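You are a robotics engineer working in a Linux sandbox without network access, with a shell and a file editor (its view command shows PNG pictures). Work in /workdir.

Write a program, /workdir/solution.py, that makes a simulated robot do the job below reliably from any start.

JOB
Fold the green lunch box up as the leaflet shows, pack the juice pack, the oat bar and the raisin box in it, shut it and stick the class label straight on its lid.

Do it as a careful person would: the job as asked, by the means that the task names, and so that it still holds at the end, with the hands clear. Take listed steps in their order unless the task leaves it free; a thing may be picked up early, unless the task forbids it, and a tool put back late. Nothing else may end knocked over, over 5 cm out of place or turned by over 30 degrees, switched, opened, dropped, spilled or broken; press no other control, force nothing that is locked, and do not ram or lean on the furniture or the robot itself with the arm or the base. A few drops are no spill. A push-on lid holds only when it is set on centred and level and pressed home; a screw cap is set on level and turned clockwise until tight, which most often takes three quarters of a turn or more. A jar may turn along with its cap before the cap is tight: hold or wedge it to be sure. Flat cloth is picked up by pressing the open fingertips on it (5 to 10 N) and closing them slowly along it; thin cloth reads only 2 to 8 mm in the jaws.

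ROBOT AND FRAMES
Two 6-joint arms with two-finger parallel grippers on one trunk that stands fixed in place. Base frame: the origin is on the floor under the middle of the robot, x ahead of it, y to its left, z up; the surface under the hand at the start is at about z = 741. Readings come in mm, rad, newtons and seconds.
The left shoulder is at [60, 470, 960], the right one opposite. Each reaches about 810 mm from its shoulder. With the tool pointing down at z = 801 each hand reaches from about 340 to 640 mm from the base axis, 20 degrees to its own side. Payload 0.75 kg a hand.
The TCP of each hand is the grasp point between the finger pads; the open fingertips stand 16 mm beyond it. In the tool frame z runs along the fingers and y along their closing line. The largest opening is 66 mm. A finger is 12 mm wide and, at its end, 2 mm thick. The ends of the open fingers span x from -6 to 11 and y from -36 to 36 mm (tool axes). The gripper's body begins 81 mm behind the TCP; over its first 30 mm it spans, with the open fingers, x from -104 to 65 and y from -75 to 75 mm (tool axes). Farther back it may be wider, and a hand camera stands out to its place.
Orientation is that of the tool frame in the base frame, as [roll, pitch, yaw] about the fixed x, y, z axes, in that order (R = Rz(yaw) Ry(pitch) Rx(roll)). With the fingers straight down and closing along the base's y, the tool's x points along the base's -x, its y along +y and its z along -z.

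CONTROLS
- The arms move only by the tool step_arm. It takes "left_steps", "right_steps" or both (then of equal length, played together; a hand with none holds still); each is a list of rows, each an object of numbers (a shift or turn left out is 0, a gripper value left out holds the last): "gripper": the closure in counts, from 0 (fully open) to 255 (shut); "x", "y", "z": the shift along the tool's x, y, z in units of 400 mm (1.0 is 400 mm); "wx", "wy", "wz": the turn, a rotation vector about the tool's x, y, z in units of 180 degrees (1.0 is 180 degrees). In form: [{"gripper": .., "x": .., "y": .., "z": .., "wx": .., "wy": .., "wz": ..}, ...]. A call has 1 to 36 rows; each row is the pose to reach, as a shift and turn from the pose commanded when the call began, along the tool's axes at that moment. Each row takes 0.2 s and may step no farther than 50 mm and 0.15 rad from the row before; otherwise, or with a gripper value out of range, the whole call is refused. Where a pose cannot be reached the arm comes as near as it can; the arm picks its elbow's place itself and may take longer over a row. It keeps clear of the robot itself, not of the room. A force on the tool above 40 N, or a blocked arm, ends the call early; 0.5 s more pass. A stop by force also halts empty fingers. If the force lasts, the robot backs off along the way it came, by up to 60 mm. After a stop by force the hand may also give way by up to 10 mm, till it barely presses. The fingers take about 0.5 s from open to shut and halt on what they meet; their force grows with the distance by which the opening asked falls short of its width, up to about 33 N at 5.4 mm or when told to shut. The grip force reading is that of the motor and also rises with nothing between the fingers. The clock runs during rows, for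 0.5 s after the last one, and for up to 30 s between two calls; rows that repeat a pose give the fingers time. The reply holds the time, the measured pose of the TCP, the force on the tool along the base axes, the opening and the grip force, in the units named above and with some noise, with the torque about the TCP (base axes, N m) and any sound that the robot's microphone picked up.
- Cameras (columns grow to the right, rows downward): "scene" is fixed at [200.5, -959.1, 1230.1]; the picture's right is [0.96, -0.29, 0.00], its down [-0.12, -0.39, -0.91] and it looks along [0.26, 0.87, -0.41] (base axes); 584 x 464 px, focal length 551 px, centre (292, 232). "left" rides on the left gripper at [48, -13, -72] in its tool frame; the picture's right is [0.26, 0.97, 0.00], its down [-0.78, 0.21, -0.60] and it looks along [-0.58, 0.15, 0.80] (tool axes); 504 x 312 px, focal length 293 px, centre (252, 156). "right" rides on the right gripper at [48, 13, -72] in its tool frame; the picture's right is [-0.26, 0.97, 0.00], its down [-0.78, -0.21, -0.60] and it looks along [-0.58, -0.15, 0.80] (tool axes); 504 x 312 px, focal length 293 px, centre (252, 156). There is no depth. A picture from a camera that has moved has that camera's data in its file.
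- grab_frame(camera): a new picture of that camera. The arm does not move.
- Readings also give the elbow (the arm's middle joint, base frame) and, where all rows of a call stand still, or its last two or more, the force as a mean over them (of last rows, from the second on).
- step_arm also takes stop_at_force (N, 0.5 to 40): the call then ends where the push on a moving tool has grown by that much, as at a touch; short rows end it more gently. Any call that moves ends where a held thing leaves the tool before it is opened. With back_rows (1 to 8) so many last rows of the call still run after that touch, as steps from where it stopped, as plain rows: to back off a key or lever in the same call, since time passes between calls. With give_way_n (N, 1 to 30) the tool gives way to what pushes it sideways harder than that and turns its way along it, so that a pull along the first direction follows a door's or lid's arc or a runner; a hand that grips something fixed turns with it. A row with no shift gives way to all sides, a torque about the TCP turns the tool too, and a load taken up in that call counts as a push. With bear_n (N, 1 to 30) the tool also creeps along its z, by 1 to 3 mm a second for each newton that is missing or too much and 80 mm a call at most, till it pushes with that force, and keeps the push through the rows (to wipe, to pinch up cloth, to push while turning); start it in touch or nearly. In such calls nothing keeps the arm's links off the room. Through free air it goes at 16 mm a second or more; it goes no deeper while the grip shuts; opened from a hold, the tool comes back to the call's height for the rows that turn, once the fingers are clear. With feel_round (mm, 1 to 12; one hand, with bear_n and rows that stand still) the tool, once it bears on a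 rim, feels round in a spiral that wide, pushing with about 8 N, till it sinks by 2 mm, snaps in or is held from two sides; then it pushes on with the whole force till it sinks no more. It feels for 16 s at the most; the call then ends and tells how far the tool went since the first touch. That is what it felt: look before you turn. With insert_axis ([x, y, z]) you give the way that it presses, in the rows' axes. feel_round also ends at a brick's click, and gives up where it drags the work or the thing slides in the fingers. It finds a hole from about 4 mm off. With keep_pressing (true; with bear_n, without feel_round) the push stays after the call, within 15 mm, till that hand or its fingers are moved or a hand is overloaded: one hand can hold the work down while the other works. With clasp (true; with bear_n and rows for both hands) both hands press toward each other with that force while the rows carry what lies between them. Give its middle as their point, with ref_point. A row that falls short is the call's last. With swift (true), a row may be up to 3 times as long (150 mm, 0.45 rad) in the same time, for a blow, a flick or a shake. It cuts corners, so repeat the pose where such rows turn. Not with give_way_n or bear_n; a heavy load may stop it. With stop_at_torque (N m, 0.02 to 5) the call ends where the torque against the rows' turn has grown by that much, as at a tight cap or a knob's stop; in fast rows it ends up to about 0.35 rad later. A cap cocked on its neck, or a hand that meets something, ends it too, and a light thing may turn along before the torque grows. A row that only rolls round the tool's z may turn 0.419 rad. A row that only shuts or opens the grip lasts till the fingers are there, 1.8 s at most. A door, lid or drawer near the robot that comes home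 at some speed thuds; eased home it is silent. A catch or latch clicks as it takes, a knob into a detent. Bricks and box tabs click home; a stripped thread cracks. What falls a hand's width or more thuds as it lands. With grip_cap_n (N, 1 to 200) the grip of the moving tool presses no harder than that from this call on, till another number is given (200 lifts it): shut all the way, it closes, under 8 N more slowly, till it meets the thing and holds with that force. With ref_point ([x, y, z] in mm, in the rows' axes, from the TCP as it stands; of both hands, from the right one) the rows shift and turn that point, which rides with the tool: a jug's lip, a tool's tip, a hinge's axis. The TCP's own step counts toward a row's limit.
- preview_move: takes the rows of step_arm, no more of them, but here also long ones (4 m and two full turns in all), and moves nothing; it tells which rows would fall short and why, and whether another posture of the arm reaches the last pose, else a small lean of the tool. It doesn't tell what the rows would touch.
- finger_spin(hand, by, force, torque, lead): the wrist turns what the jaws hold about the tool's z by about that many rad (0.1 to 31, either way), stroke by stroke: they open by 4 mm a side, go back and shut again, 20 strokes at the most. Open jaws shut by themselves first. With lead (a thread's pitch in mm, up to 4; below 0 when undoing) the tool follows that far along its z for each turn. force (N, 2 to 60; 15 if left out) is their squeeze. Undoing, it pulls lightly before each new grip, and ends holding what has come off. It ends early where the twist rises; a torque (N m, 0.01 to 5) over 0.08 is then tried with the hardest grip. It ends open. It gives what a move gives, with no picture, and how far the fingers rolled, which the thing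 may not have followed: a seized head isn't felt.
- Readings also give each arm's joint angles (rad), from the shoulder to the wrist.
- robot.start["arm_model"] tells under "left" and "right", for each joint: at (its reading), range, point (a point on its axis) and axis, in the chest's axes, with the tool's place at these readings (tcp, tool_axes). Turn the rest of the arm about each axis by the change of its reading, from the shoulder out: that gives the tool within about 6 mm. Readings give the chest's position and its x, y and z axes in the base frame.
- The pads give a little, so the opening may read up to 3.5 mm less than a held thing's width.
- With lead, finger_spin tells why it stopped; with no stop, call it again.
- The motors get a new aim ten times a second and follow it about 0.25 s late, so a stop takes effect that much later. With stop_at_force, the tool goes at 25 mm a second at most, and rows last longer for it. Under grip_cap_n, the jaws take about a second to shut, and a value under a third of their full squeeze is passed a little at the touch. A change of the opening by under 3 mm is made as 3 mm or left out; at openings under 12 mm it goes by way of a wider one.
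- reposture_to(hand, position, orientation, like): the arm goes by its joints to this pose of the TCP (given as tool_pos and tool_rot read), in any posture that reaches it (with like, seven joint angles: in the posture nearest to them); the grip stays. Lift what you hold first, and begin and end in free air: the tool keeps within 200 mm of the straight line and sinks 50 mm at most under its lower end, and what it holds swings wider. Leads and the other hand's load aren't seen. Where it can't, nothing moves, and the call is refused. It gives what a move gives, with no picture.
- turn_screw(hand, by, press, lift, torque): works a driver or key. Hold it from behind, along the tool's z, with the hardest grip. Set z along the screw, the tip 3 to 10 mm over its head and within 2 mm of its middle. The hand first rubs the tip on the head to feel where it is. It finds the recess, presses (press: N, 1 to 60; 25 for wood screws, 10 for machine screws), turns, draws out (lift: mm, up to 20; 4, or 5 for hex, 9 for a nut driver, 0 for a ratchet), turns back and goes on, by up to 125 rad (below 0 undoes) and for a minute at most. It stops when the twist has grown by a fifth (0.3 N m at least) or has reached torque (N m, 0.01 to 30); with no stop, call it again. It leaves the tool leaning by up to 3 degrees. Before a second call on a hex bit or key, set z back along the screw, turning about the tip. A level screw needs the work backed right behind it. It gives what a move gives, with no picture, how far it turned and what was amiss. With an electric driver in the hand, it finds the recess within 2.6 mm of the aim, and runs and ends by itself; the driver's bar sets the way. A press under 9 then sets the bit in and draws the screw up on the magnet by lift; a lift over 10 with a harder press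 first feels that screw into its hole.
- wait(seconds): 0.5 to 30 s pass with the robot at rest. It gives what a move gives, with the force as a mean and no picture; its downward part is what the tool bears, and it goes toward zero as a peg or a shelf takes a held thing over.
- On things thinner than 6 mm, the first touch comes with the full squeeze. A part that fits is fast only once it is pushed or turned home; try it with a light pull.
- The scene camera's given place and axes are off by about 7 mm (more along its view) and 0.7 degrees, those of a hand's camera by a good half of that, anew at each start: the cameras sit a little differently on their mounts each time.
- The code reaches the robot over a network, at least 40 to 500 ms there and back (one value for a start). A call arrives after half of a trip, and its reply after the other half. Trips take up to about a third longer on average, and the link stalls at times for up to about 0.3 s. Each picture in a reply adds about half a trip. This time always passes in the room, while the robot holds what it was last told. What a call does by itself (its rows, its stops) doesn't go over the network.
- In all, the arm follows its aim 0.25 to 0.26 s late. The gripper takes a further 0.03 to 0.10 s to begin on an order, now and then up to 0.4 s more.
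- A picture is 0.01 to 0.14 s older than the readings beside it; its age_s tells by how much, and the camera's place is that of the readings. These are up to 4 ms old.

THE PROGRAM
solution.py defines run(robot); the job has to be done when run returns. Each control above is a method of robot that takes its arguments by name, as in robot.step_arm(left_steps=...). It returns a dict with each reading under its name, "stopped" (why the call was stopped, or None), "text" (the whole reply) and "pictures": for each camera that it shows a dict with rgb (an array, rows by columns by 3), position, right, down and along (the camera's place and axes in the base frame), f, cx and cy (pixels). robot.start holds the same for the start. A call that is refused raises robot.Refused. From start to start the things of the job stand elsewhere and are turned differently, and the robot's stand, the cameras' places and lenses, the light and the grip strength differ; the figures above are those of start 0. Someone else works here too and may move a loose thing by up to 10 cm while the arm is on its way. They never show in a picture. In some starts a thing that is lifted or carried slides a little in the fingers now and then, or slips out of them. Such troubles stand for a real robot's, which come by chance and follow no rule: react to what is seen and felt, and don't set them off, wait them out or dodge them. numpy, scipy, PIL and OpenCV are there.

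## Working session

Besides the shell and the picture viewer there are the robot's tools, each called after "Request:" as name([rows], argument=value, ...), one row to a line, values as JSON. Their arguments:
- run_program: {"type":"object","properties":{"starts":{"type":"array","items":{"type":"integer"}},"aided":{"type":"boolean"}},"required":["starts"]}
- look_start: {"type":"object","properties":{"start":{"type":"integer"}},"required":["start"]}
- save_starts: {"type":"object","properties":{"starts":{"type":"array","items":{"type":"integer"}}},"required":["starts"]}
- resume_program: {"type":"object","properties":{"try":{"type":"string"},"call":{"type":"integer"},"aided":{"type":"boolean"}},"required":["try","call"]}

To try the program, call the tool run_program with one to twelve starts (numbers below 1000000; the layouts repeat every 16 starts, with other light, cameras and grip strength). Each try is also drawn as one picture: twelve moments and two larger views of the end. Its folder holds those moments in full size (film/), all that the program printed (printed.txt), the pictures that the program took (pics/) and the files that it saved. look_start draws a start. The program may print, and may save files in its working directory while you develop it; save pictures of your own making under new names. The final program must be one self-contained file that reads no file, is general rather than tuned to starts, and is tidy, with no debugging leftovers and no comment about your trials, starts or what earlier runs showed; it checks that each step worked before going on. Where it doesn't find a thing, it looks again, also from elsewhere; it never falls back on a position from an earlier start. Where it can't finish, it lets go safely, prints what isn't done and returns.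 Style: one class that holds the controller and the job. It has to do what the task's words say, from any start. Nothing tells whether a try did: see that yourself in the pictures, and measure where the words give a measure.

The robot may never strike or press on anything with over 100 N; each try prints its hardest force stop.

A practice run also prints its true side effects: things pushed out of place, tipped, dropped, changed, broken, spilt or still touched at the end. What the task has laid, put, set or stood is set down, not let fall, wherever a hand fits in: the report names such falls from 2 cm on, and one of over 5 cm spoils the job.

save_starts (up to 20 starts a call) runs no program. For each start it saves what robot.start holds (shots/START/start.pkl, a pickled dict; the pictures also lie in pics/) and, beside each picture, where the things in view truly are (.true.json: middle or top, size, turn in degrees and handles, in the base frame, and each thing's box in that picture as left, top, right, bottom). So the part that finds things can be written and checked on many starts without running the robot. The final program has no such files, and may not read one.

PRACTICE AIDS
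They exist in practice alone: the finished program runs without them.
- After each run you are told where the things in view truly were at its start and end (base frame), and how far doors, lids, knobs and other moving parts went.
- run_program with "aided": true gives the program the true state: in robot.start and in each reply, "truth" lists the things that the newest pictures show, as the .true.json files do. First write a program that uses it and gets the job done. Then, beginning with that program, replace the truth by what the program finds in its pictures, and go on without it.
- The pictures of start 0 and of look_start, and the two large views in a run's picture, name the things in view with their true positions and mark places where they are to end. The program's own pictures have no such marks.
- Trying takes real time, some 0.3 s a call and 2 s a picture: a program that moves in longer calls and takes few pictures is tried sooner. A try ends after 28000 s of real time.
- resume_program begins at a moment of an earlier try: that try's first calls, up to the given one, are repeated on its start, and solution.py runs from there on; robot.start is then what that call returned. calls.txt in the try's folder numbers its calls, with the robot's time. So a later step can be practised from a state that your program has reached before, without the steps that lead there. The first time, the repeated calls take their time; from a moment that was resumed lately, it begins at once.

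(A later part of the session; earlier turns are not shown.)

```bash
cd /workdir; cat dev/src/60_fold* dev/src/95_job*
```

```text
    # ---- Folding ----

    def across(self, name, along=0.0, flip=1, pitch=0.0, base=None):
        """Gives a maker of waypoints in the plane across a crease.

        Its point is (outward, upward) from the crease, and its lean is the direction from the
        fingertips to the wrist, counted like the crease's angle. Pitch leans the hand along the crease.
        """
        panel = self.panels[name]
        base = self.panel_poses()[panel.parent] if base is None else base
        plane = np.array([panel.out, Z])

        def waypoint(point, lean, opening, finger=0):
            back = polar(1, lean) @ plane
            origin = panel.pivot + along * panel.axis + point @ plane + 4.9 * abs(sin(pitch)) * back
            pose = frame(origin, -back * cos(pitch) - panel.axis * sin(pitch), flip * polar(1, lean + 90) @ plane)
            return self.at_tip(base @ pose, opening, finger * flip)
        return waypoint

    def carried_by(self, name):
        return [key for key, panel in self.panels.items() if self.panels[name].index in panel.chain]

    def pose_of(self, name, angles):
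        return self.panel_poses(self.bent(angles))[name]

    @staticmethod
    def spring_back(peak):
        """The angle that a crease keeps of the largest that it was bent to."""
        return 0.64 * peak - 7

    @staticmethod
    def there_and_back(pose, there, back):
        """The poses on the way through some key rows of numbers, and those on the way on through some more."""
        return [pose(*row) for row in through(*there)], [pose(*row) for row in through(there[-1], *back)]

    def grip_legs(self, name, edge, heading, flip, poses, back=(), slacks=(), axis=None, depth=17.0, opening=30.0):
        """Takes a panel by its faces at a point of its edge, with the wrist toward heading, and leads it through poses.

        With slack, the hand stays behind the panel by that angle about the axis, and only the outer fingertip pushes it.
        """
        grip = frame(vec(*edge, CARD / 2), -vec(*polar(1, heading), 0), flip * Z)
        first = poses[0] @ grip
        first[:3, 3] = apply(self.panel_poses()[name], grip[:3, 3])
        aside = first @ shift(-flip * np.clip((first[2, 3] - self.state[TABLE] - 12) / 2, 5, opening / 2) * Y)
        reach = min(depth, (aside[2, 3] - self.state[TABLE] - 4) / max(-first[2, 2], 0.01))
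        grip = grip @ shift(depth * Z)
        axis = self.panels[name].axis if axis is None else axis
        behind = shift(-CARD / 2 * Z) @ grip
        lead = [self.at_tip(pose @ turn(axis, -slack, behind[:3, 3]) @ behind, 4 + depth * sin(min(slack, 90)) + slack / 15, OUTER * flip)
                if slack else self.at_tip(pose @ grip, 0) for pose, slack in itertools.zip_longest(poses, slacks)]
        return dict(enter=[self.at_tip(aside @ shift(ahead * Z), wide, OUTER * flip)
                           for ahead, wide in ((-50, opening + 20), (-12, opening), (reach, opening))],
                    grip=[self.at_tip(blend(first @ shift(reach * Z), poses[0] @ grip, 0.7), 9), lead[0]],
                    lead=lead[1:],
                    ease=[self.at_tip(pose @ grip, 0) for pose in back],
                    leave=[self.at_tip([*poses, *back][-1] @ grip @ shift(-out * Z), wide)
                           for out, wide in ((0, 12), (0, 24), (depth + 12, 24), (depth + 55, OPEN))])

    def lead(self, legs, push=0.0, early=False, dwell=SETTING_TIME):
        """Runs the legs of a grip on a panel's faces, with a push (N) where it turns back. False if it did not get that far."""
        try:
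            self.move(legs['enter'], stride=12)
            self.move(legs['grip'], stride=8, dwell=2)
            if not 1.0 < self.width() < 5.0:
                self.move(legs['enter'][::-1], stride=15)
                return False
            self.move(legs['lead'], push=push * early)
            self.move(legs['lead'][-1:] * 2, push=push)
            self.wait(dwell)
            self.move(legs['ease'] + legs['leave'][:2], dwell=2)
            self.move(legs['leave'][2:], stride=20)
            return True
        except Setback:
            self.let_go()
            return False

    def bending(self, name, plan, variants, moving=None, push=0.0, early=False, **more):
        """The stroke that takes a panel so far over that it springs back to where it is wanted."""
        def act(legs, peak, **_):
            self.expect({name: self.spring_back(peak) if self.lead(legs, push, early) else self.angle(name)})
        return Stroke(f'fold the {name}', plan, act, variants, moving or self.carried_by(name), **more)

    def sliding(self, places):
        """Slides the box along places by its front wall."""
        now = self.angle('front')

        def plan(angles, x, lean, flip):
            poses = [self.pose_of('front', {'front': a}) for a in spread(*angles, 6)]
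            poses += list(standing(places, self.state[TABLE]) @ inv(self.footing()) @ poses[-1])
            return self.grip_legs('front', (x, -112.7), lean - 90, flip, poses, depth=20 if self.packed else 24)

        def act(legs, **_):
            if self.lead(legs, dwell=0.5 if now > 80 else SETTING_TIME):
                self.state = self.placed(places[-1])
            self.expect({'front': max(now, 45)}, 25)

        angles = [(now, max(now, 87))] if now > 50 else [(max(now, 39), 90), (62, 90), (55, 60)] if now > 16 else ()
        variants = choices(angles=angles, x=(28, -28), lean=(0, 25, -25), flip=(1, -1))
        variants += [dict(variant, lean=variant['x']) for variant in choices(angles=angles, x=(45, -45), flip=(1, -1))]
        return self.moving_along(Stroke('slide the box', plan, act, variants if self.angle('lid') < 20 else []))

    def dragging(self, places):
        """Drags the box along places under the fingertips; it cannot be turned that way."""
        spot = vec(0, 0, LID_TOP) if 'lid' in self.done else vec(0, 30 * (self.angle('back') < 40), CARD)

        def plan(pitch, heading):
            poses = standing(places, self.state[TABLE]) @ shift(spot) @ turn(Z, heading) @ frame(-pitch * X, vec(sin(pitch), 0, -cos(pitch)), Y)
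            return dict(enter=[self.at_tip(shift(height * Z) @ poses[0], OPEN) for height in (80, 8, 1)],
                        lead=[self.at_tip(pose, OPEN) for pose in poses],
                        leave=[self.at_tip(shift(height * Z) @ poses[-1], OPEN) for height in (5, 90)])

        def act(legs, **_):
            self.move(legs['enter'], stride=15)
            self.move(legs['lead'][:1], push=10, dwell=1)
            self.move(legs['lead'], stride=15, push=10)
            self.move(legs['leave'])
            self.state = self.placed(places[-1])
            self.review(slide=20)

        variants = choices(pitch=(0,), heading=(90, -90)) + choices(pitch=(28,), heading=range(0, 360, 45))
        return self.moving_along(Stroke('drag the box', plan, act, variants if 'lid' in self.done or not self.packed else []))

    def pinching(self, ear):
        """Bends a flat ear up: one finger pins the card behind the crease, the other lifts the edge."""
        dips = (2.6, 3.2, 2.0, 2.6, 3.8, 1.4)
        dip = dips[self.tries[f'lift the {ear}'] % len(dips)]
        panel = self.panels[ear]

        def plan(tilt, **place):
            at = self.across(ear, 78 * self.panels[panel.parent].out @ panel.axis, base=self.footing(), **place)
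            lean, heel = 90 + max(self.angle(ear) - 16, -dip), vec(-10, CARD / 2)
            return dict(enter=[at(heel + polar(height, lean), lean, OPEN, INNER) for height in (75, 20, 7)],
                        touch=[at(heel + polar(1, lean), lean, OPEN, INNER)],
                        press=[at(heel, lean, OPEN, INNER)],
                        lift=[(at(heel, a, 60.8 - 0.08 * (a - 90), INNER)[0], 0) for a in spread(lean, 90 + tilt, 7.6)],
                        leave=[at(heel + (0, 3), 85 + tilt, 60, INNER), at(heel + (0, 6), 110, OPEN, INNER),
                               at(heel + (15, 0) + polar(80, 110), 110, OPEN, INNER)])

        def act(legs, **_):
            self.move(legs['enter'], stride=15)
            self.settle(legs['enter'][-1], 1.2)
            with contextlib.suppress(Setback):
                self.move(legs['touch'], stride=4)
                self.move(legs['press'], dwell=2, push=18)
                self.move(legs['lift'][:1], stride=OPEN, dwell=3, push=18, grip_cap_n=9)
                self.move(legs['lift'][1:], swing=8, push=15)
                if self.width() > 45:
                    self.wait(SETTING_TIME / 2)
            self.insist(legs['leave'], grip_cap_n=FULL_GRIP)
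            self.expect({ear: 28}, 25, slide=6)

        return Stroke(f'lift the {ear}', plan, act, choices(tilt=(52, 45), pitch=(0, 12, -12), flip=(1, -1)), [ear])

    def raising_front(self):
        def plan(peak, start, x, lean, flip):
            ways = self.there_and_back(lambda angle: self.pose_of('front', {'front': angle}),
                                       [[max(self.angle('front'), start)], [peak]], [[88]])
            return self.grip_legs('front', (x, -112.7), lean - 90, flip, *ways)

        return self.bending('front', plan, choices(peak=(147, 140), start=(38, 62), x=(35, -35), lean=(0, 25, -25), flip=(1, -1)), push=20)

    def turning_ear(self, name):
        """While the ear is turned, the far end of its wall is pressed on the table, so that the box does not turn along."""
        wall = self.panels[name].parent
        x, y = self.panels[name].out[0], self.panels[wall].out[1]

        def plan(peak, lean, flip):
            footing = self.footing()
            ways = self.there_and_back(
                lambda angle, upright, heel: footing @ turn(-x * Y, heel, 100 * x * X) @ inv(footing) @ self.pose_of(name, {name: angle, wall: upright}),
                [(self.angle(name), self.angle(wall), 0), (90, 80, 3), (peak, 80, 6)], [(95, 87, 2), (self.spring_back(peak), 84, 0)])
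            edge = np.interp(lean, (0, 40), (131, 145)) * x, np.interp(lean, (0, 40), (103.5, 95.5)) * y
            return self.grip_legs(name, edge, y * (90 - x * lean), flip, *ways, depth=20)

        peaks, leans = ((142,), (10, 25, -5)) if wall == 'front' else ((130, 120, 110), (45, 43, 50))
        return self.bending(name, plan, choices(peak=peaks, lean=leans, flip=(1, -1)))

    def heeling(self, side):
        """Heels the tray over on the crease of a side wall, by the front ear, so that the table bends the crease."""
        x, outer, ear = SIDES[side], self.panels[f'{side} outer'], f'{side} front ear'

        def plan(peak, lean, flip):
            footing, now = self.footing(), (self.angle('front'), self.angle(ear))
            ways = self.there_and_back(
                lambda wall, angle, heel: footing @ turn(-outer.axis, heel, outer.pivot) @ inv(footing) @ self.pose_of(ear, {'front': wall, ear: angle}),
                [(*now, 0), (90, 90, 0), (90, 90, peak)], [(90, 90, 0), (85, now[1], 0)])
            return self.grip_legs(ear, (125 * x, -107), -90 - x * lean, flip, *ways, depth=32)

        return self.bending(f'{side} outer', plan, choices(peak=(53,), lean=(0, -10), flip=(1, -1)), self.panels, push=8,
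                            support=170 * x * X[None], swept=self.sweep(self.carried_by('back'), [{}], [turn(-outer.axis, a, outer.pivot) for a in range(10, 60, 6)]))

    def creasing(self, side):
        """Takes a side wall so deep that the fingers span its two upper creases, and bends the lowest one alone."""
        name = f'{side} outer'

        def plan(peak, **place):
            at, angle, rest = self.across(name, **place), self.angle(name), self.spring_back(peak) + 2
            lean = max(angle + 3, 28)

            def under(depth, gap):
                return at(np.maximum(polar(123, angle) - polar(depth, lean) - polar(gap, lean + 90), 1), lean, OPEN, OUTER)

            def holding(angle, opening=0, radius=45):
                return at(polar(radius, angle), angle, opening)

            return dict(enter=[under(-45, 8), under(-8, 14), under(78, np.clip(angle - 15, 5, 14))],
                        grip=[holding(lean + 7, 6), holding(lean + 7)],
                        lead=[holding(a) for a in spread(lean + 7, peak, 6)],
                        ease=[holding(a) for a in spread(peak, rest, 6)],
                        leave=[holding(rest, 14), holding(rest, 36), holding(rest, 36, 135), holding(rest, OPEN, 175)])

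        x = SIDES[side]
        return self.bending(name, plan, choices(peak=(94,), along=(6 * x,), pitch=(0, 10 * x), flip=(1, -1)))

    def rolling(self, side):
        """Curls a side wall up by its edge, pushes it down inside with one fingertip, and squeezes and leans it into its slots.

        On the way the push passes from the outer fingertip to the inner one. Meanwhile the jaws move alone and drag the box inward,
        which keeps the wall up.
        """
        names = [f'{side} {part}' for part in ('outer', 'top', 'inner')]
        x, inner = SIDES[side], names[-1]

        def plan(pitch, flip):
            keys = np.vstack([through((66, 4, 4, 0), (88, 17, 15, 0), (85, 38, 17, 0)),
                              (86, 44, 19, 8.5), (86, 50, 21, 17), through((86, 56, 23, 25), (87, 54, 36, 100), spacing=25)])
            legs = self.grip_legs(inner, (221 * x, 0), 90 - x * (90 + pitch), flip,
                                  [self.pose_of(inner, dict(zip(names, key))) for key in keys], slacks=keys[:, 3], depth=27)
            del legs['leave']
            at = self.across(names[0], 0, flip, x * pitch, self.footing())
            low = self.across(names[0], 6 * x, flip, x * (pitch + 4), self.footing())

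            def pushing(slope, out):
                tip = vec(-4, 63.5) + polar(out, 180 + slope)
                return at(tip, 88, 4 - tip[0], INNER)

            return dict(legs, swap=[at(vec(-33, 64), 77, 7, OUTER), at(vec(-40, 63.5), 102, 7, INNER), at(vec(-40, 63), 102, 62, INNER),
                                    at(vec(-40, 59), 84, 62, INNER), at(vec(-40, 52), 86, 62, INNER)],
                        push=[pushing(22, 40), pushing(40, 44), pushing(55, 46)],
                        squeeze=[at(vec(-3.4, 18), 90, 0)],
                        regrip=[low(vec(-4, 16), 90, opening) for opening in (14, 0)],
                        lean=[(low(vec(-8, 16), 90 + lean, 8 + 40 * sin(lean), INNER)[0], 0) for lean in np.arange(4, 37, 3.5)],
                        leave=[low(vec(4, height), 90, OPEN, OUTER) for height in (22, 110)])

        def act(legs, **_):
            clicks = self.clicks
            self.move(legs['enter'], stride=12)
            self.move(legs['grip'], stride=8, dwell=2)
            held = sum(opening == 0 for _, opening in legs['lead'])
            self.move(legs['lead'][:held])
            self.insist(legs['lead'][held - 1:held + 3], push=8, dwell=1)
            self.bear_down(legs['lead'][held + 3:] + legs['swap'] + legs['push'], 14, stride=3.5, swing=5, dwell=1)
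            self.insist(legs['squeeze'], stride=8, dwell=3, push=10)
            for _ in range(16):
                if self.width() > 10:
                    self.wait(5)
            if 6 < self.width() < 10:
                self.insist(legs['regrip'], dwell=2)
                self.insist(legs['regrip'][-1:], dwell=3, push=20)
                for i, (pose, _) in enumerate(legs['lean']):
                    latched = self.clicks >= clicks + 2
                    self.insist([(pose, 0)], swing=0.1, push=21 + 1.2 * i)
                    if latched:
                        break
                self.insist([(pose, self.width() + 20)], dwell=3, push=self.push / 2)
            self.insist(legs['leave'])
            if self.clicks >= clicks + 2:
                self.done.add(side)
                self.state = self.bent({name: 89 for name in names + ['front', 'back', f'{side} front ear', f'{side} back ear']})
            self.review([(['front'], 60, 92), (['back'], 60, 92)], slide=15)

        return Stroke(f'lock the {side} wall', plan, act, choices(pitch=(22, 26), flip=(x, -x)), names + ['front'])

    def tray_strokes(self):
        """The strokes that can come next in folding the tray."""
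        if self.angle('back') < 40:
            if 19 < self.angle('front') < 60:
                return [self.raising_front()]
            ears = [f"{side} {'front' if self.angle('front') < 60 else 'back'} ear" for side in SIDES]
            return [self.raising_by(ear) for ear in ears if self.angle(ear) > max(map(self.angle, ears)) - 6]
        strokes = []
        for side in SIDES:
            ears = [name for name in (f'{side} front ear', f'{side} back ear') if self.angle(name) < 52]
            if ears:
                strokes += map(self.turning_ear, ears)
            elif self.angle(f'{side} outer') < 33:
                strokes.append(self.heeling(side) if self.angle(f'{side} outer') < 15 else self.creasing(side))
        return strokes or [self.rolling(side) for side in SIDES if side not in self.done]

    def sweep(self, names, angles, poses=(np.eye(4),)):
        """Points (in the box frame) that these panels pass, with the creases at each of the angles and the box at each of the poses."""
        others = set(self.panels) - set(names)
        points = apply(inv(self.footing()), np.vstack([self.cloud(self.box_bodies(self.bent(some), others)) for some in angles]))
        return thinned(np.vstack([apply(pose, points) for pose in poses]), 16)

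    def recover(self):
        """Sets down what the hand holds, frees the fingers, and looks at the box anew."""
        if self.load and self.put_back:
            with contextlib.suppress(Setback):
                self.perform(self.put_back(), may_shift=False)
        self.let_go()
        self.review(slide=20)

    def raising_by(self, ear):
        """The crease of a long wall is too stiff to be pinched up, so the wall is led by an ear."""
        wall = self.panels[ear].parent
        x, y = self.panels[ear].out[0], self.panels[wall].out[1]

        def plan(peak, lean, flip):
            start = max(self.angle(wall) + 3, 18)
            bends = max(self.angle(ear), 64 - 1.2 * start), 5, -12
            ways = self.there_and_back(lambda angle: self.pose_of(ear, {wall: angle, ear: np.interp(angle, (start, 90, 145), bends)}),
                                       [[start], [peak]], [[self.spring_back(peak)]])
            edge = np.interp(lean, (42, 85), (133, 146)) * x, np.interp(lean, (42, 85), (102, 86)) * y
            return self.grip_legs(ear, edge, y * (90 - x * lean), flip, *ways, depth=22)

        if self.angle(ear) + self.angle(wall) < 25:
            return self.pinching(ear)
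        if wall == 'front':
            return self.bending(wall, plan, choices(peak=(65,), lean=(35, 60, 85), flip=(1, -1)), push=4)
        return self.bending(wall, plan, choices(peak=(145, 142), lean=(35, 42), flip=(1, -1)), push=18,
                            swept=self.sweep(self.carried_by('lid'), [{wall: angle} for angle in range(8, 140, 6)]))

    # ---- The job ----

    def let_go(self):
        """Opens the fingers where they are and draws them back."""
        tool, opening = self.tool(), min(self.width() + 20, OPEN)
        self.load = []
        for way in (ORIGIN, 10 * Z - 30 * tool[:3, 2], 30 * Z - 70 * tool[:3, 2]):
            with contextlib.suppress(Setback):
                self.move([(shift(way) @ tool, opening)], stride=15, dwell=2, grip_cap_n=FULL_GRIP)

    def steps(self):
        """The parts of the job: what each is, a test whether it is done, and what takes it further."""
        yield 'finding the things', lambda: self.table is not None, self.survey
        yield 'folding the box', lambda: self.done >= set(SIDES), self.fold
        for name in FOOD:
            yield f'packing the {name}', partial(self.packed.__contains__, name), partial(self.pack, name)
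        yield 'shutting the lid', lambda: 'lid' in self.done, lambda: self.perform(*self.lid_strokes())
        yield 'sticking the label on', lambda: 'label' in self.done, self.label
        yield 'pressing the label down', lambda: 'pressing' in self.done, lambda: self.perform(self.smoothing())

    def run(self):
        while self.open_steps() and not self.is_stuck():
            what, advance = self.open_steps()[0]
            try:
                advance()
            except Setback as setback:
                print(f'Setback in {what}: {setback}')
                self.setbacks += 1
                with contextlib.suppress(Setback):
                    self.recover()
        with contextlib.suppress(Setback):
            self.park(self.hand)
        for what, _ in self.open_steps():
            print('Not done:', what)

    def fold(self):
        if 'room' not in self.done and norm((self.middle - SHOULDER[self.nearest_hand(self.middle)])[:2]) > 500:
            self.make_room()
        self.perform(*self.tray_strokes())

    def open_steps(self):
        return [(what, advance) for what, is_done, advance in self.steps() if not is_done()]

    def is_stuck(self):
        return self.setbacks > 15 or any(count > 8 for name, count in self.tries.items() if not name.endswith(('box', 'table')))
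```

```bash
cd /workdir; for s in 1 7; do echo "## $s"; cut -c1-220 runs/101_start$s/out.txt; done
```

```text
## 1
obs0 3 s ok 105/107 mv 8 0  | d[-3.8  2.9  9. ] 0.8 t0 
obs1 6 s ok 104/106 mv 3 -0  | d[-3.3  3.3  9.4] 0.8 t0 
find0 9 feeder 70 0.84 [18.6 14.1 -9.9] 1
obs2 11 l ok 114/122 mv 6 0  | d[-8.1 -0.4 10.1] 0.6 t0 
obs3 13 l ok 74/88 mv 5 0  | d[-3.6 -3.   9.3] 0.4 t0 
obs4 15 l ok 32/35 mv 4 0  | d[-7.4 -4.3 11.1] 0.3 t0 
obs5 17 l ok 41/43 mv 3 0  | d[-4.8 -5.1  8.1] 0.3 t0 
obs6 19 l ok 52/54 mv 3 -0  | d[-3.8 -2.7  6.3] 0.4 t0 
obs7 21 l ok 92/109 mv 1 -0  | d[-3.  -2.3  5.9] 0.4 t0 
obs8 23 l ok 47/49 mv 0 0  | d[-2.8 -2.5  6. ] 0.4 t0 
obs9 25 l ok 52/54 mv 0 0  | d[-2.6 -2.4  5.9] 0.4 t0 
obs10 28 r ok 89/90 mv 1 0  | d[-2.9 -2.   6. ] 0.4 t0 
obs11 30 r ok 55/61 mv 1 0  | d[-3.4 -1.3  5.7] 0.3 t0 
obs12 32 r ok 52/54 mv 2 0  | d[-4.1  0.2  5.9] 0.1 t0 
obs13 34 r ok 54/58 mv 1 0  | d[-4.5  1.2  5.9] -0.1 t0 
obs14 37 r ok 27/36 mv 1 -0  | d[-4.2  0.5  5.3] 0.0 t0 
obs15 39 r ok 42/45 mv 0 0  | d[-4.2  0.7  5. ] 0.0 t0 
obs16 41 r ok 76/90 mv 1 -0  | d[-3.8  0.5  4.5] 0.0 t0 
obs17 58 sl ok 180/194 mv 1 -0  | d[-2.7  0.7  3.9] 0.2 t0 
DO 54 t125 lift right front ear l 45 -12 1 @406 117 100 r495/145
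obs18 69 sl ok 178/188 mv 5 -1 rfe:25 | d[-3.1  0.9  3.8] 0.3 t0 
  = 70 t142 w66.0 p0 box -3 1 0 0 rfe=25
obs19 73 sl ok 175/186 mv 0 0  | d[-2.9  0.7  3.7] 0.3 t0 
DO 70 t144 lift right front ear l 45 -12 1 @406 112 99 r498/145
  ! 80 stopped in row 2 (left hand): the held thing left the tool
obs20 85 sl ok 187/198 mv 5 -2 rfe:31 | d[-2.6  1.2  3.7] 0.0 t0 
  = 86 t162 w66.0 p0 box -3 1 0 0 rfe=32
obs21 90 sl ok 115/118 mv 0 0  | d[-2.7  1.3  3.7] 0.0 t0 
DO 86 t167 drag box l 0 90 @406 107 97 r502/143
obs22 96 sl ok 92/93 mv 39 0  | d[-0.7  0.3  3.7] -0.1 t0 
obs23 99 sl ok 155/174 mv 2 0 fl:-3 | d[-2.6 -0.3  3. ] -0.2 t0 
DO 96 t181 fold front l 65 60 1 @359 130 97 r453/146
obs24 104 sl ok 153/172 mv 8 -1  | d[-2.2  0.4  2.8] -0.0 t0 
  = 105 t188 w49.6 p0 box -2 0 0 0
obs25 108 sl ok 150/169 mv 0 -0  | d[-2.2  0.4  2.8] -0.0 t0 lfe=0
DO 105 t189 fold front l 65 60 1 @351 128 96 r449/146
obs26 117 sl ok 156/175 mv 25 -9 fr:31 | d[-2.2  0.1  2.6] -0.8 t0 
  = 118 t212 w66.0 p0 box -2 0 -1 0 fr=30
obs27 122 sl ok 139/143 mv 1 -0  | d[-3.6 -0.4  2.3] -0.6 t0 
DO 118 t224 fold front l 147 62 35 0 -1 @329 142 87 r424/137
  ! 126 stopped in row 2 (left hand): the force on the tool passed its limit at 49 N (the readings are from after the 
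obs28 131 sl ok 83/85 mv 11 2 fr:60 | d[-3.2  0.5  2.3] -0.4 t0 rfe=29
  = 132 t239 w31.6 p0 box -3 0 0 0 fr=58 rfe=29
obs29 136 sl ok 109/112 mv 0 -0  | d[-3.4  0.2  2.2] -0.0 t0 lfe=-1 rfe=29
DO 132 t247 fold front l 140 38 35 0 -1 @317 140 88 r418/140
obs30 145 sl ok 122/145 mv 3 0 fr:86 | d[-3.6 -0.1  2.2] -0.1 t0 lfe=-8 rfe=-4
  = 146 t271 w66.0 p0 box -4 -0 0 0 fr=86 lfe=-8 rfe=-4
Not done: folding the box
Not done: packing the juice pack
Not done: packing the raisin box
Not done: packing the oat bar
Not done: shutting the lid
Not done: sticking the label on
Not done: pressing the label down
== MARK end 147 t 276.1 cpu 29
## 7
obs0 3 s ok 82/125 mv 40 3  | d[10.3  3.2 -4.6] -1.0 t0 
obs1 6 s ok 82/125 mv 1 -0  | d[10.2  3.7 -4.7] -1.0 t0 
obs2 11 l ok 104/105 mv 12 -0  | d[-1.3  1.3 -1.8] -0.5 t0 
obs3 13 l ok 54/62 mv 3 -0  | d[-2.4  4.6 -1.7] -0.4 t0 
obs4 15 l ok 51/54 mv 6 0  | d[ 0.1 -0.6 -0.7] -0.5 t0 
obs5 17 l ok 22/25 mv 7 -0  | d[-4.8 -5.   0.2] -0.4 t0 
obs6 19 l FAIL 13/14 mv 0 0  | d[-4.8 -5.   0.2] -0.4 t0 
obs7 21 l ok 97/112 mv 2 -0  | d[-3.4 -3.8  0.5] -0.3 t0 
obs8 23 l FAIL 6/6 mv 0 0  | d[-3.4 -3.8  0.5] -0.3 t0 
obs9 25 l ok 61/67 mv 0 0  | d[-3.1 -4.1  0.5] -0.5 t0 
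obs10 28 r ok 92/104 mv 2 0  | d[-2.  -2.   0.3] -0.6 t0 
obs11 30 r ok 100/111 mv 4 0  | d[-0.4  1.5  1.7] -0.8 t0 
obs12 32 r ok 63/64 mv 4 -0  | d[1.4 5.  2.2] -0.7 t0 
obs13 34 r FAIL 14/17 mv 0 0  | d[1.4 5.  2.2] -0.7 t0 
obs14 36 r ok 44/49 mv 1 0  | d[2.4 5.1 2.2] -0.9 t0 
obs15 39 r ok 59/61 mv 2 -0  | d[1.5 3.9 1.7] -0.5 t0 
obs16 41 r ok 17/19 mv 1 0  | d[1.6 3.4 1.6] -0.6 t0 
obs17 43 r ok 41/44 mv 0 0  | d[1.6 3.1 1.4] -0.6 t0 
obs18 59 sl ok 128/151 mv 2 0  | d[-0.5  4.   1.6] -1.0 t0 
DO 56 t118 lift left front ear l 52 12 -1 @348 137 157 r440/-154
obs19 72 sl ok 148/168 mv 2 1 lfe:7 | d[-0.6  4.8  1.6] -0.3 t0 lfe=4 lw=0
  = 73 t134 w65.9 p0 box -1 5 0 0 lfe=4
obs20 76 sl ok 127/148 mv 0 -0  | d[-0.3  4.8  1.7] -0.1 t0 lfe=4 lw=0
DO 73 t137 lift left front ear l 52 12 -1 @347 137 158 r440/-153
obs21 90 sl ok 140/162 mv 4 3  | d[-0.1  5.5  1.7] -0.3 t0 lfe=26 lw=0
  = 91 t153 w65.7 p0 box -0 5 0 0 lfe=26
DO 91 t164 feel table r 20 0 @344 134 161 r667/96
DO 96 t171 feel table r 0 0 @344 134 161 r667/96
DO 100 t177 feel table r 0 0 @344 134 161 r667/96
  ! 102 stopped in row 8 (right hand): the force on the tool passed its limit at 40 N (the readings are from after the
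Setback in folding the box: stopped in row 8 (right hand): the force on the tool passed its limit at 40 N (the readings are from after the stop); the 
obs22 107 sr ok 63/77 mv 0 -0  | d[-0.   5.3  1.7] -0.2 t0 lw=0
Setback in folding the box: there is no room to fold the front
obs23 112 sr ok 64/77 mv 0 -0  | d[-0.1  5.4  1.7] -0.1 t0 ro=0
Setback in folding the box: there is no room to fold the front
obs24 117 sr ok 64/77 mv 0 -0  | d[-0.1  5.6  1.7] -0.1 t0 ro=0
Setback in folding the box: there is no room to fold the front
obs25 122 sr ok 64/77 mv 0 -0  | d[-0.2  5.6  1.7] -0.1 t0 ro=0
Not done: folding the box
Not done: packing the juice pack
Not done: packing the raisin box
Not done: packing the oat bar
Not done: shutting the lid
Not done: sticking the label on
Not done: pressing the label down
== MARK end 124 t 206.8 cpu 29
```

```bash
cd /workdir; cat dev/src/70_pack*; for s in 11 13; do echo "## $s"; grep -v '^obs.* ok ' runs/101_start$s/out.txt | cut -c1-200; done
```

```text
    # ---- Packing ----

    @staticmethod
    def hold_on(name, pitch):
        """Where the fingertips hold a piece of food, in its own frame: they close across it, and the hand leans toward its -y end."""
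        top = FOOD[name][2] / 2
        return frame(vec(0, 6 * sin(pitch), max(top - 17, 5.5 - top)), vec(0, sin(pitch), -cos(pitch)), X)

    def holds(self, name):
        return np.abs(self.width() - FOOD[name][::2]).min() < 6

    def taking(self, name, hand, pitch, rolls=(0,)):
        """A piece of food that is taken askew lines up with the jaws."""
        width, hold, taken_from = FOOD[name][0], self.hold_on(name, pitch), self.things[name].pose[:3, 3]

        def plan(roll, skew, end):
            held = self.things[name].pose @ turn(Z, end + skew) @ shift(0.3 * width * abs(sin(roll)) * Z) @ turn(Y, roll) @ hold
            return dict(enter=[self.at_tip(shift(height * Z) @ held, min(width + 26 + abs(skew), OPEN)) for height in (90, 35, 0)],
                        grip=[self.at_tip(held, 0)], leave=[self.at_tip(shift(height * Z) @ held, 0) for height in (12, 45)])

        def act(legs, **_):
            self.move(legs['enter'], stride=15)
            self.move(legs['grip'], stride=OPEN, dwell=12, grip_cap_n=GENTLE_GRIP)
            self.move(legs['leave'], stride=12)
            if not self.holds(name):
                raise Setback(f'the fingers missed the {name}')
            self.load = [(self.things.pop(name).body, shift(TIP) @ inv(hold))]
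            self.put_back = lambda: self.setting_aside(name, hand, pitch, taken_from)

        skews = (0, 12, -12, 24, -24)[:2 + len(rolls)]
        return Stroke(f'take the {name}', plan, act, choices(roll=rolls, skew=skews, end=(0, 180)), touching=[name], hands=[hand], subject=name)

    def laying(self, name, hand, pitch):
        """The juice and the raisins go to the ends, with the hand tilted away from the wall, and the bar between them.

        Each is led up to the back wall, so that the flap finds room in front of it.
        """
        size = FOOD[name]

        def plan(x):
            tilt = 11 * np.sign(x) * (abs(x) > 30)
            place = vec(x, 48 - size[1] / 2, CARD + (size[2] + size[0] * abs(sin(tilt))) / 2)

            def at(way, opening):
                return self.at_tip(self.footing() @ shift(place + way) @ turn(-Y, tilt) @ self.hold_on(name, pitch), opening)

            down = [(-x / 4, -16, 85), (-x / 8, 2, 64), (-x / 10, 2, 45)]
            return dict(enter=[at(way, 0) for way in down + [(0, 9, 6), ORIGIN]],
                        leave=[at(way, size[0] + 8) for way in [ORIGIN] + down[::-1]])

        def act(legs, x):
            self.put_down(name, legs, self.footing() @ shift(vec(x, 46 - size[1] / 2, size[2] / 2)))
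            self.recheck(name)
            self.review()
            self.count_in(name)

        places = [x for x in (51, -51) if all(x * other < 0 for other in self.packed.values())]
        return Stroke(f'pack the {name}', plan, act, choices(x=places or [-self.packed['juice pack'] / 20]), touching=[name], hands=[hand])

    def pack(self, name):
        self.seek(name)
        ways = itertools.product(HANDS, (19, 15, 24))
        if not self.count_in(name) and not self.carry([(self.taking(name, *way), self.laying(name, *way)) for way in ways]):
            self.set_aside(name)

    def carry(self, pairs, may_shift=True):
        """Of pairs of strokes that take a thing and put it down, makes one. False if the thing is out of reach."""
        pairs = [(take, put._replace(after=take)) for take, put in pairs if self.choose(take._replace(moving=self.panels))]
        if pairs:
            put = self.get_ready([put for _, put in pairs], may_shift)[0]
            self.perform(put.after, may_shift=False)
            self.perform(put._replace(after=None), may_shift=False)
        return bool(pairs)

    def put_down(self, name, legs, pose):
        if not self.holds(name):
            raise Slipped(f'the {name} has left the fingers')
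        self.move(legs['enter'], stride=12, dwell=1)
        self.move(legs['leave'][:1], stride=OPEN, dwell=3, grip_cap_n=FULL_GRIP)
        self.load, self.things[name] = [], SimpleNamespace(body=block(FOOD[name]), pose=pose)
        self.move(legs['leave'], stride=15)

    def setting_aside(self, name, hand, pitch, origin):
        """Sets a piece of food down within easy reach, as far from the middle of the work as the table allows."""
        size = FOOD[name]
        body = block(size)
        places = np.array([(*(SHOULDER[hand][:2] + polar(r, a)), a + (-45 if pitch > 0 else 135)) for r in range(260, 590, 20) for a in range(-90, 91, 3)])
        merit = norm(places[:, :2] - self.middle[:2], axis=1) - 0.5 * norm(places[:, :2] - SHOULDER[self.nearest_hand(origin)][:2], axis=1)
        poses = standing(places[np.argsort(-merit)], self.state[TABLE] + size[2] / 2)
        others = self.cloud(self.room_bodies([name]) + self.box_bodies())
        free = (pose for pose in poses[self.overlap(poses, body.corners / 2) > 0] if self.gap([(body, pose)], others, 40) > 36)

        def plan(pose):
            held = pose @ self.hold_on(name, pitch)
            return dict(enter=[self.at_tip(shift(height * Z) @ held, 0) for height in (45, 0)],
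                        leave=[self.at_tip(shift(height * Z) @ held, size[0] + 20) for height in (0, 80)])

        def act(legs, pose):
            self.put_down(name, legs, pose)

        return Stroke(f'set the {name} aside', plan, act, choices(pose=list(itertools.islice(free, 60))), touching=[name], hands=[hand], subject=None)

    def set_aside(self, name):
        self.seek(name)
        ways = itertools.product(HANDS, (-19, -5, 19, -32, -45))
        if not self.carry([(self.taking(name, *way, (0, 14, -14)), self.setting_aside(name, *way, self.things[name].pose[:3, 3])) for way in ways], may_shift=False):
            raise Setback(f'the {name} is out of reach')

    def feel_table(self, place):
        """Touches down at a place. If the table reaches that far, it is known from then on."""
        def plan(pitch, heading):
            pose = shift(place) @ turn(Z, heading) @ frame(ORIGIN, vec(sin(pitch), 0, -cos(pitch)), Y)
            return dict(enter=[self.at_tip(shift(height * Z) @ pose, 0) for height in (70, 8, 0)])

        def bears(waypoint, push):
            self.move([waypoint], dwell=2, push=push)
            return push + self.held_up(waypoint) / self.softness() > 8

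        def act(legs, **_):
            self.move(legs['enter'], stride=12)
            found = any(bears(legs['enter'][-1], push) for push in (6, 12, 18))
            self.move(legs['enter'][:1])
            if found:
                self.widen_table([place + 25 * unit(self.middle - place)])
            return found

        stroke = Stroke('feel the table', plan, act, choices(pitch=(0, 20), heading=range(0, 360, 60)), subject=None)
        return self.choose(stroke) and self.perform(stroke, may_shift=False)

    def widen_table(self, points):
        self.on_table += list(points)
        self.table = ConvexHull(np.array(self.on_table)[:, :2]).equations - (0, 0, 25)

    def make_room(self):
        """Feels how far the table goes on beyond the food, and sets the food down there."""
        self.done.add('room')
        ways = {name: self.things[name].pose[:3, 3] - self.middle for name in FOOD if name in self.things}
        if ways:
            for aside in (0, 14, -14, 28, -28):
                any(self.feel_table(self.middle + (*polar(reach, bearing(sum(ways.values())) + aside), 0)) for reach in (620, 540))
        for name in sorted(ways, key=lambda name: -norm(ways[name])):
            self.set_aside(name)

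    def moving_along(self, stroke):
        """A stroke that takes the whole box along need keep clear of it only as the hand goes in."""
        panels = self.cloud(self.box_bodies())
        variants = [variant for variant in stroke.variants
                    if all(self.gap(self.hand_bodies('left', pose), panels) > 1 for pose, _ in stroke.plan(**variant)['enter'])]
        return stroke._replace(variants=variants, moving=self.panels)

    def count_in(self, name):
        """Counts a piece of food as packed if it was last seen inside the box."""
        x, y, _ = apply(inv(self.footing()), self.things[name].pose[:3, 3])
        if abs(x) < 85 and abs(y) < 45:
            self.packed[name] = x
            del self.things[name]
        return name in self.packed

## 11
DO 56 t134 feel table r 20 0 @374 -28 -81 r542/-136
DO 62 t142 feel table r 20 0 @374 -28 -81 r542/-136
DO 67 t150 feel table r 0 0 @374 -28 -81 r542/-136
DO 72 t158 feel table r 0 0 @374 -28 -81 r542/-136
find9 81 raisin box 50 0.35 FAIL
find11 86 raisin box 50 0.38 FAIL
find13 91 raisin box 50 0.39 FAIL
find15 96 raisin box 50 0.38 FAIL
find17 101 raisin box 50 0.38 FAIL
Setback in folding the box: nothing stays in sight to take the raisin box
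DO 109 t224 lift right front ear r 45 0 1 @374 -27 -81 r543/-136
  = 125 t242 w65.6 p0 box 2 3 0 0 rfe=12
DO 125 t245 lift right front ear r 45 12 1 @377 -21 -82 r550/-137
  = 141 t264 w66.0 p0 box 2 2 0 0 rfe=31
DO 141 t266 lift right front ear r 45 12 1 @378 -14 -83 r556/-138
  = 155 t279 w66.0 p0 box 1 3 0 0 rfe=54
DO 155 t292 drag box l 28 0 @376 -13 -82 r578/-26
DO 165 t312 fold front r 65 60 -1 @403 -26 -84 r561/-136
  = 179 t336 w65.6 p0 box 1 2 0 0 fr=26 rfe=47
DO 179 t350 slide box r [62 90] 28 0 -1 @427 -38 -95 r567/-145
DO 187 t369 slide box r [62 90] 28 0 -1 @431 -38 -95 r569/-144
DO 199 t403 fold front r 140 38 35 -25 1 @399 -70 26 r524/-24
  = 212 t426 w66.0 p0 box 1 -0 0 0 fr=60 rfe=41
DO 212 t437 lift right back ear l 52 -12 -1 @392 -56 28 r622/86
  = 228 t455 w66.0 p0 box 2 -1 0 0 rbe=28
DO 228 t468 slide box r [61 87] 28 -25 1 @389 -60 28 r525/-23
Setback in folding the box: there is no room to fold the back
Setback in folding the box: there is no room to fold the back
DO 251 t518 slide box l [60 87] 28 25 -1 @353 -26 109 r576/169
DO 264 t560 fold back r 142 42 1 @385 26 -111 r593/-168
  = 280 t591 w66.0 p0 box 0 2 0 0 ba=80 rbe=9
DO 280 t599 fold right front ear r 142 10 -1 @403 31 -116 r607/-172
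  = 293 t627 w66.0 p0 box 0 1 0 0 ba=77 rfe=86
DO 293 t644 slide box l [61 87] 28 0 1 @409 32 -116 r560/-65
DO 306 t670 fold left front ear l 142 10 1 @440 76 -65 r547/-19
  = 319 t698 w65.6 p0 box 4 1 0 0 ba=75 lfe=86
DO 319 t710 slide box l [61 87] 28 0 1 @442 75 -65 r549/-19
DO 331 t744 fold right back ear r 120 45 1 @410 -95 -143 r513/170
  = 345 t769 w65.6 p0 box -1 2 0 0 ba=80 rfe=70 rbe=62
DO 345 t784 slide box r [58 87] -28 25 -1 @425 -102 -151 r518/164
DO 358 t813 fold right outer r 53 -10 1 @378 -44 -101 r531/-155
obs58 370 sr FAIL 10/86 mv 0 0  | d[ -3.7 -83.9  51.9] 31.3 t64 fr=58 ba=64 rfe=68 rbe=65 ro=18 rt=0 ri=1
obs59 372 sr FAIL 26/133 mv 0 0  | d[ -3.3 -85.9  51.9] 30.3 t64 fr=57 ba=64 rfe=68 rbe=65 ro=18 rt=0 ri=1
obs60 375 sr FAIL 7/118 mv 0 0  | d[ -3.3 -85.9  51.9] 30.3 t64 fr=57 ba=64 rfe=68 rbe=65 ro=18 rt=0
obs61 378 s FAIL 10/67 mv 0 0  | d[-106.2   41.6   51.9] -125.2 t64 rfe=68 ro=18 rt=0 ri=1
obs62 380 sr FAIL 16/121 mv 0 0  | d[-106.2   41.6   51.9] -125.2 t64 fr=57 ba=64 rfe=68 rbe=65
obs63 383 sr FAIL 25/134 mv 0 0  | d[-106.2   41.6   51.9] -125.2 t64 fr=57 ba=64 rfe=68 rbe=65 ro=18 rt=0 ri=1
  = 388 t866 w66.0 p0 box -106 42 -125 64 fr=57 ba=64 rfe=68 rbe=65 ro=18
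Setback in folding the box: the box cannot be made out
obs64 393 sr FAIL 18/143 mv 0 0  | d[-106.2   41.6   51.9] -125.2 t64 fr=57 ba=64 rfe=68 rbe=65 ro=18 rt=0 ri=1
obs65 395 sr FAIL 15/128 mv 0 0  | d[-106.2   41.6   51.9] -125.2 t64 fr=57 ba=64 lt=1 rfe=68
obs66 398 sr FAIL 27/156 mv 0 0  | d[-106.2   41.6   51.9] -125.2 t64 fr=57 ba=64 rfe=68 rbe=65 ro=18 rt=0 ri=1
obs67 401 s FAIL 12/93 mv 0 0  | d[-119.9   18.6   51.9] -119.5 t64 lt=1 rfe=68 ro=18 rt=0 ri=1
obs68 403 sr FAIL 19/126 mv 0 0  | d[-119.9   18.6   51.9] -119.5 t64 fr=57 ba=64 lt=1 rfe=68
obs69 406 sr FAIL 17/158 mv 0 0  | d[-119.9   18.6   51.9] -119.5 t64 fr=57 ba=64 rfe=68 rbe=65 ro=18 rt=0
Not done: folding the box
Not done: packing the juice pack
Not done: packing the raisin box
Not done: packing the oat bar
Not done: shutting the lid
Not done: sticking the label on
Not done: pressing the label down
== MARK end 411 t 901.5 cpu 112
## 13
DO 57 t151 feel table r 0 0 @417 -11 72 r581/20
DO 62 t158 feel table r 0 0 @417 -11 72 r581/20
DO 66 t165 feel table r 20 0 @417 -11 72 r581/20
find9 75 juice pack 50 0.39 FAIL
find11 80 juice pack 50 0.43 [ 1.5  0.3 -2.7] -2
DO 78 t196 take juice pack r 14 0 180 @417 -11 72 r581/20
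  ! 83 stopped in row 4 (right hand): the held thing left the tool
Setback in folding the box: stopped in row 4 (right hand): the held thing left the tool; the commanded pose is now the measured one
DO 88 t225 drag box l 28 180 @416 -11 72 r599/126
DO 99 t242 lift left front ear l 52 12 1 @389 113 77 r485/124
  = 117 t262 w65.4 p0 box 0 0 0 0 lfe=8
DO 117 t266 lift left front ear l 52 12 1 @388 117 77 r481/124
  = 136 t290 w66.0 p0 box -0 -1 0 0 lfe=34
DO 136 t302 fold front r 65 60 1 @391 123 76 r679/15
  = 150 t327 w65.7 p0 box 1 0 0 0 fr=30
DO 150 t351 slide box l [62 90] 28 25 1 @366 118 86 r467/135
DO 163 t385 fold front l 147 38 35 0 -1 @427 121 136 r506/180
  = 176 t412 w66.0 p0 box 2 -3 0 0 fr=89 lfe=-5 rfe=-15
DO 176 t418 lift right back ear l 45 0 1 @429 122 135 r507/178
  = 195 t443 w66.0 p0 box -0 -1 0 0 rbe=24
DO 195 t446 lift right back ear l 45 0 1 @434 118 135 r514/178
  = 213 t465 w65.4 p0 box -1 -1 0 0 rbe=34
DO 213 t474 slide box l [85 87] 28 0 -1 @440 111 136 r523/179
DO 225 t501 fold back l 145 42 1 @481 236 175 r482/-155
  = 240 t535 w66.0 p0 box -1 -2 0 0 ba=82 rbe=8
DO 240 t548 fold left front ear l 142 -5 1 @483 234 174 r484/-157
  = 250 t557 w50.1 p0 box -1 1 -1 0 fr=82
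DO 250 t564 fold left front ear l 142 -5 -1 @483 236 175 r483/-156
  = 264 t597 w66.0 p0 box -2 1 0 0 fr=80 ba=80 lfe=86
DO 264 t603 fold right front ear l 142 -5 -1 @483 238 176 r483/-155
  = 277 t632 w65.7 p0 box -0 0 0 0 rfe=84
DO 277 t643 fold right back ear l 110 43 1 @488 239 176 r486/-155
  = 286 t652 w49.8 p0 box -0 -1 0 0 ba=77 rbe=5
DO 286 t663 slide box l [77 87] 45 -1 45 @488 238 177 r486/-154
DO 298 t697 fold right back ear l 120 45 -1 @429 120 118 r508/162
  = 311 t727 w66.0 p0 box 1 -1 1 0 fr=87 ba=82 rfe=68 rbe=72
DO 311 t740 slide box l [86 87] 28 0 1 @436 131 123 r506/166
DO 323 t761 fold right outer l 53 0 -1 @377 91 74 r494/124
  = 336 t787 w66.0 p0 box 0 -0 0 0 ba=75 rfe=82 ro=28
DO 336 t800 slide box l [87 87] 28 0 1 @381 87 76 r499/126
DO 348 t824 fold right outer l 94 6 10 -1 @463 189 126 r491/161
  = 361 t851 w66.0 p0 box 2 -1 0 0 fr=84 ba=72 rfe=84 ro=51
DO 361 t863 slide box l [82 87] 28 25 1 @464 182 124 r496/160
DO 373 t898 slide box r [87 87] -28 -25 1 @406 5 84 r587/30
DO 386 t924 fold left back ear r 110 45 1 @444 -95 74 r537/30
  = 400 t952 w66.0 p0 box 1 1 1 0 fr=87 ba=81 lfe=71 lbe=64 rbe=77
DO 400 t965 slide box r [87 87] 28 -25 1 @445 -92 75 r539/31
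DO 412 t984 fold left outer r 53 0 1 @366 -53 95 r517/42
  = 425 t1010 w66.0 p0 box 1 -2 -1 0 ba=70 lfe=86 lo=28 rbe=72 ro=44
DO 425 t1016 fold left outer r 94 -6 0 1 @368 -50 94 r521/40
  = 438 t1042 w66.0 p0 box 1 -3 0 0 ba=68 lbe=69 lo=50
DO 438 t1057 slide box r [85 87] -28 0 1 @366 -46 95 r523/40
DO 450 t1082 lock left wall r 22 -1 @464 -46 -45 r585/-91
  > 455 t1086 w30.0 p0 box -2 2 0 0 lbe=67 lo=48
  > 457 t1089 w2.7 p0 box 4 3 0 0 lbe=76 lo=62 lt=6 li=6
  > 459 t1093 w2.7 p0 box 3 4 0 0 lfe=89 lbe=87 lo=85 lt=37 li=16
  > 461 t1094 w3.0 p8 box 2 4 0 0 lo=82 lt=46
  > 463 t1096 w8.7 p8 box 3 3 0 0 lbe=90 lo=88 li=14
  > 465 t1098 w13.2 p8 box 3 3 0 0 lbe=93 lt=57 li=16
  > 467 t1100 w17.7 p8 box 3 3 0 0 lt=62 li=20
  > 469 t1102 w25.5 p8 box 3 4 0 0 lbe=95 lt=64 li=17
  > 471 t1104 w32.4 p8 box 3 4 0 0 lt=66
  > 473 t1106 w36.6 p8 box 5 4 0 0 lbe=100 li=19
  > 475 t1109 w36.3 p8 box 5 4 0 0 lo=90 lt=64 li=32
  > 477 t1112 w6.3 p8 box 10 -3 1 0 lbe=87 lo=84 lt=67 li=29
  > 479 t1115 w6.3 p8 box 10 -3 1 0 li=34
  > 481 t1120 w61.8 p8 box 9 -5 1 0 lt=63 li=39
  > 483 t1121 w61.8 p6 box 7 -4 1 0 li=37
  > 485 t1124 w61.8 p6 box 7 -5 1 0 lt=60 li=49
  > 487 t1125 w61.8 p4 box 7 -4 1 0 li=47
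  > 489 t1127 w61.8 p4 box 5 -2 0 0 lo=86 lt=58 li=58
  > 493 t1132 w42.0 p4 box -1 -2 0 0 lbe=88 lt=48 li=86
  > 495 t1134 w34.8 p4 box 0 -1 0 0 lo=89 lt=40 li=101
  ! 496 stopped in row 1 (right hand): the held thing left the tool
  > 497 t1135 w34.8 p0 box 0 -1 0 0 lt=38 li=103
  > 501 t1140 w30.6 p10 box -2 4 -1 0 lt=34 li=110
  > 519 t1234 w66.0 p0 box 27 11 3 0 lfe=85 lbe=73 lo=57 lt=36 li=67
  > 521 t1236 w66.0 p0 box 29 11 3 0 lbe=70 lo=51
  = 524 t1236 w66.0 p0 box -0 2 0 0
Not done: folding the box
Not done: packing the juice pack
Not done: packing the raisin box
Not done: packing the oat bar
Not done: shutting the lid
Not done: sticking the label on
Not done: pressing the label down
== MARK end 526 t 1245.3 cpu 122
```

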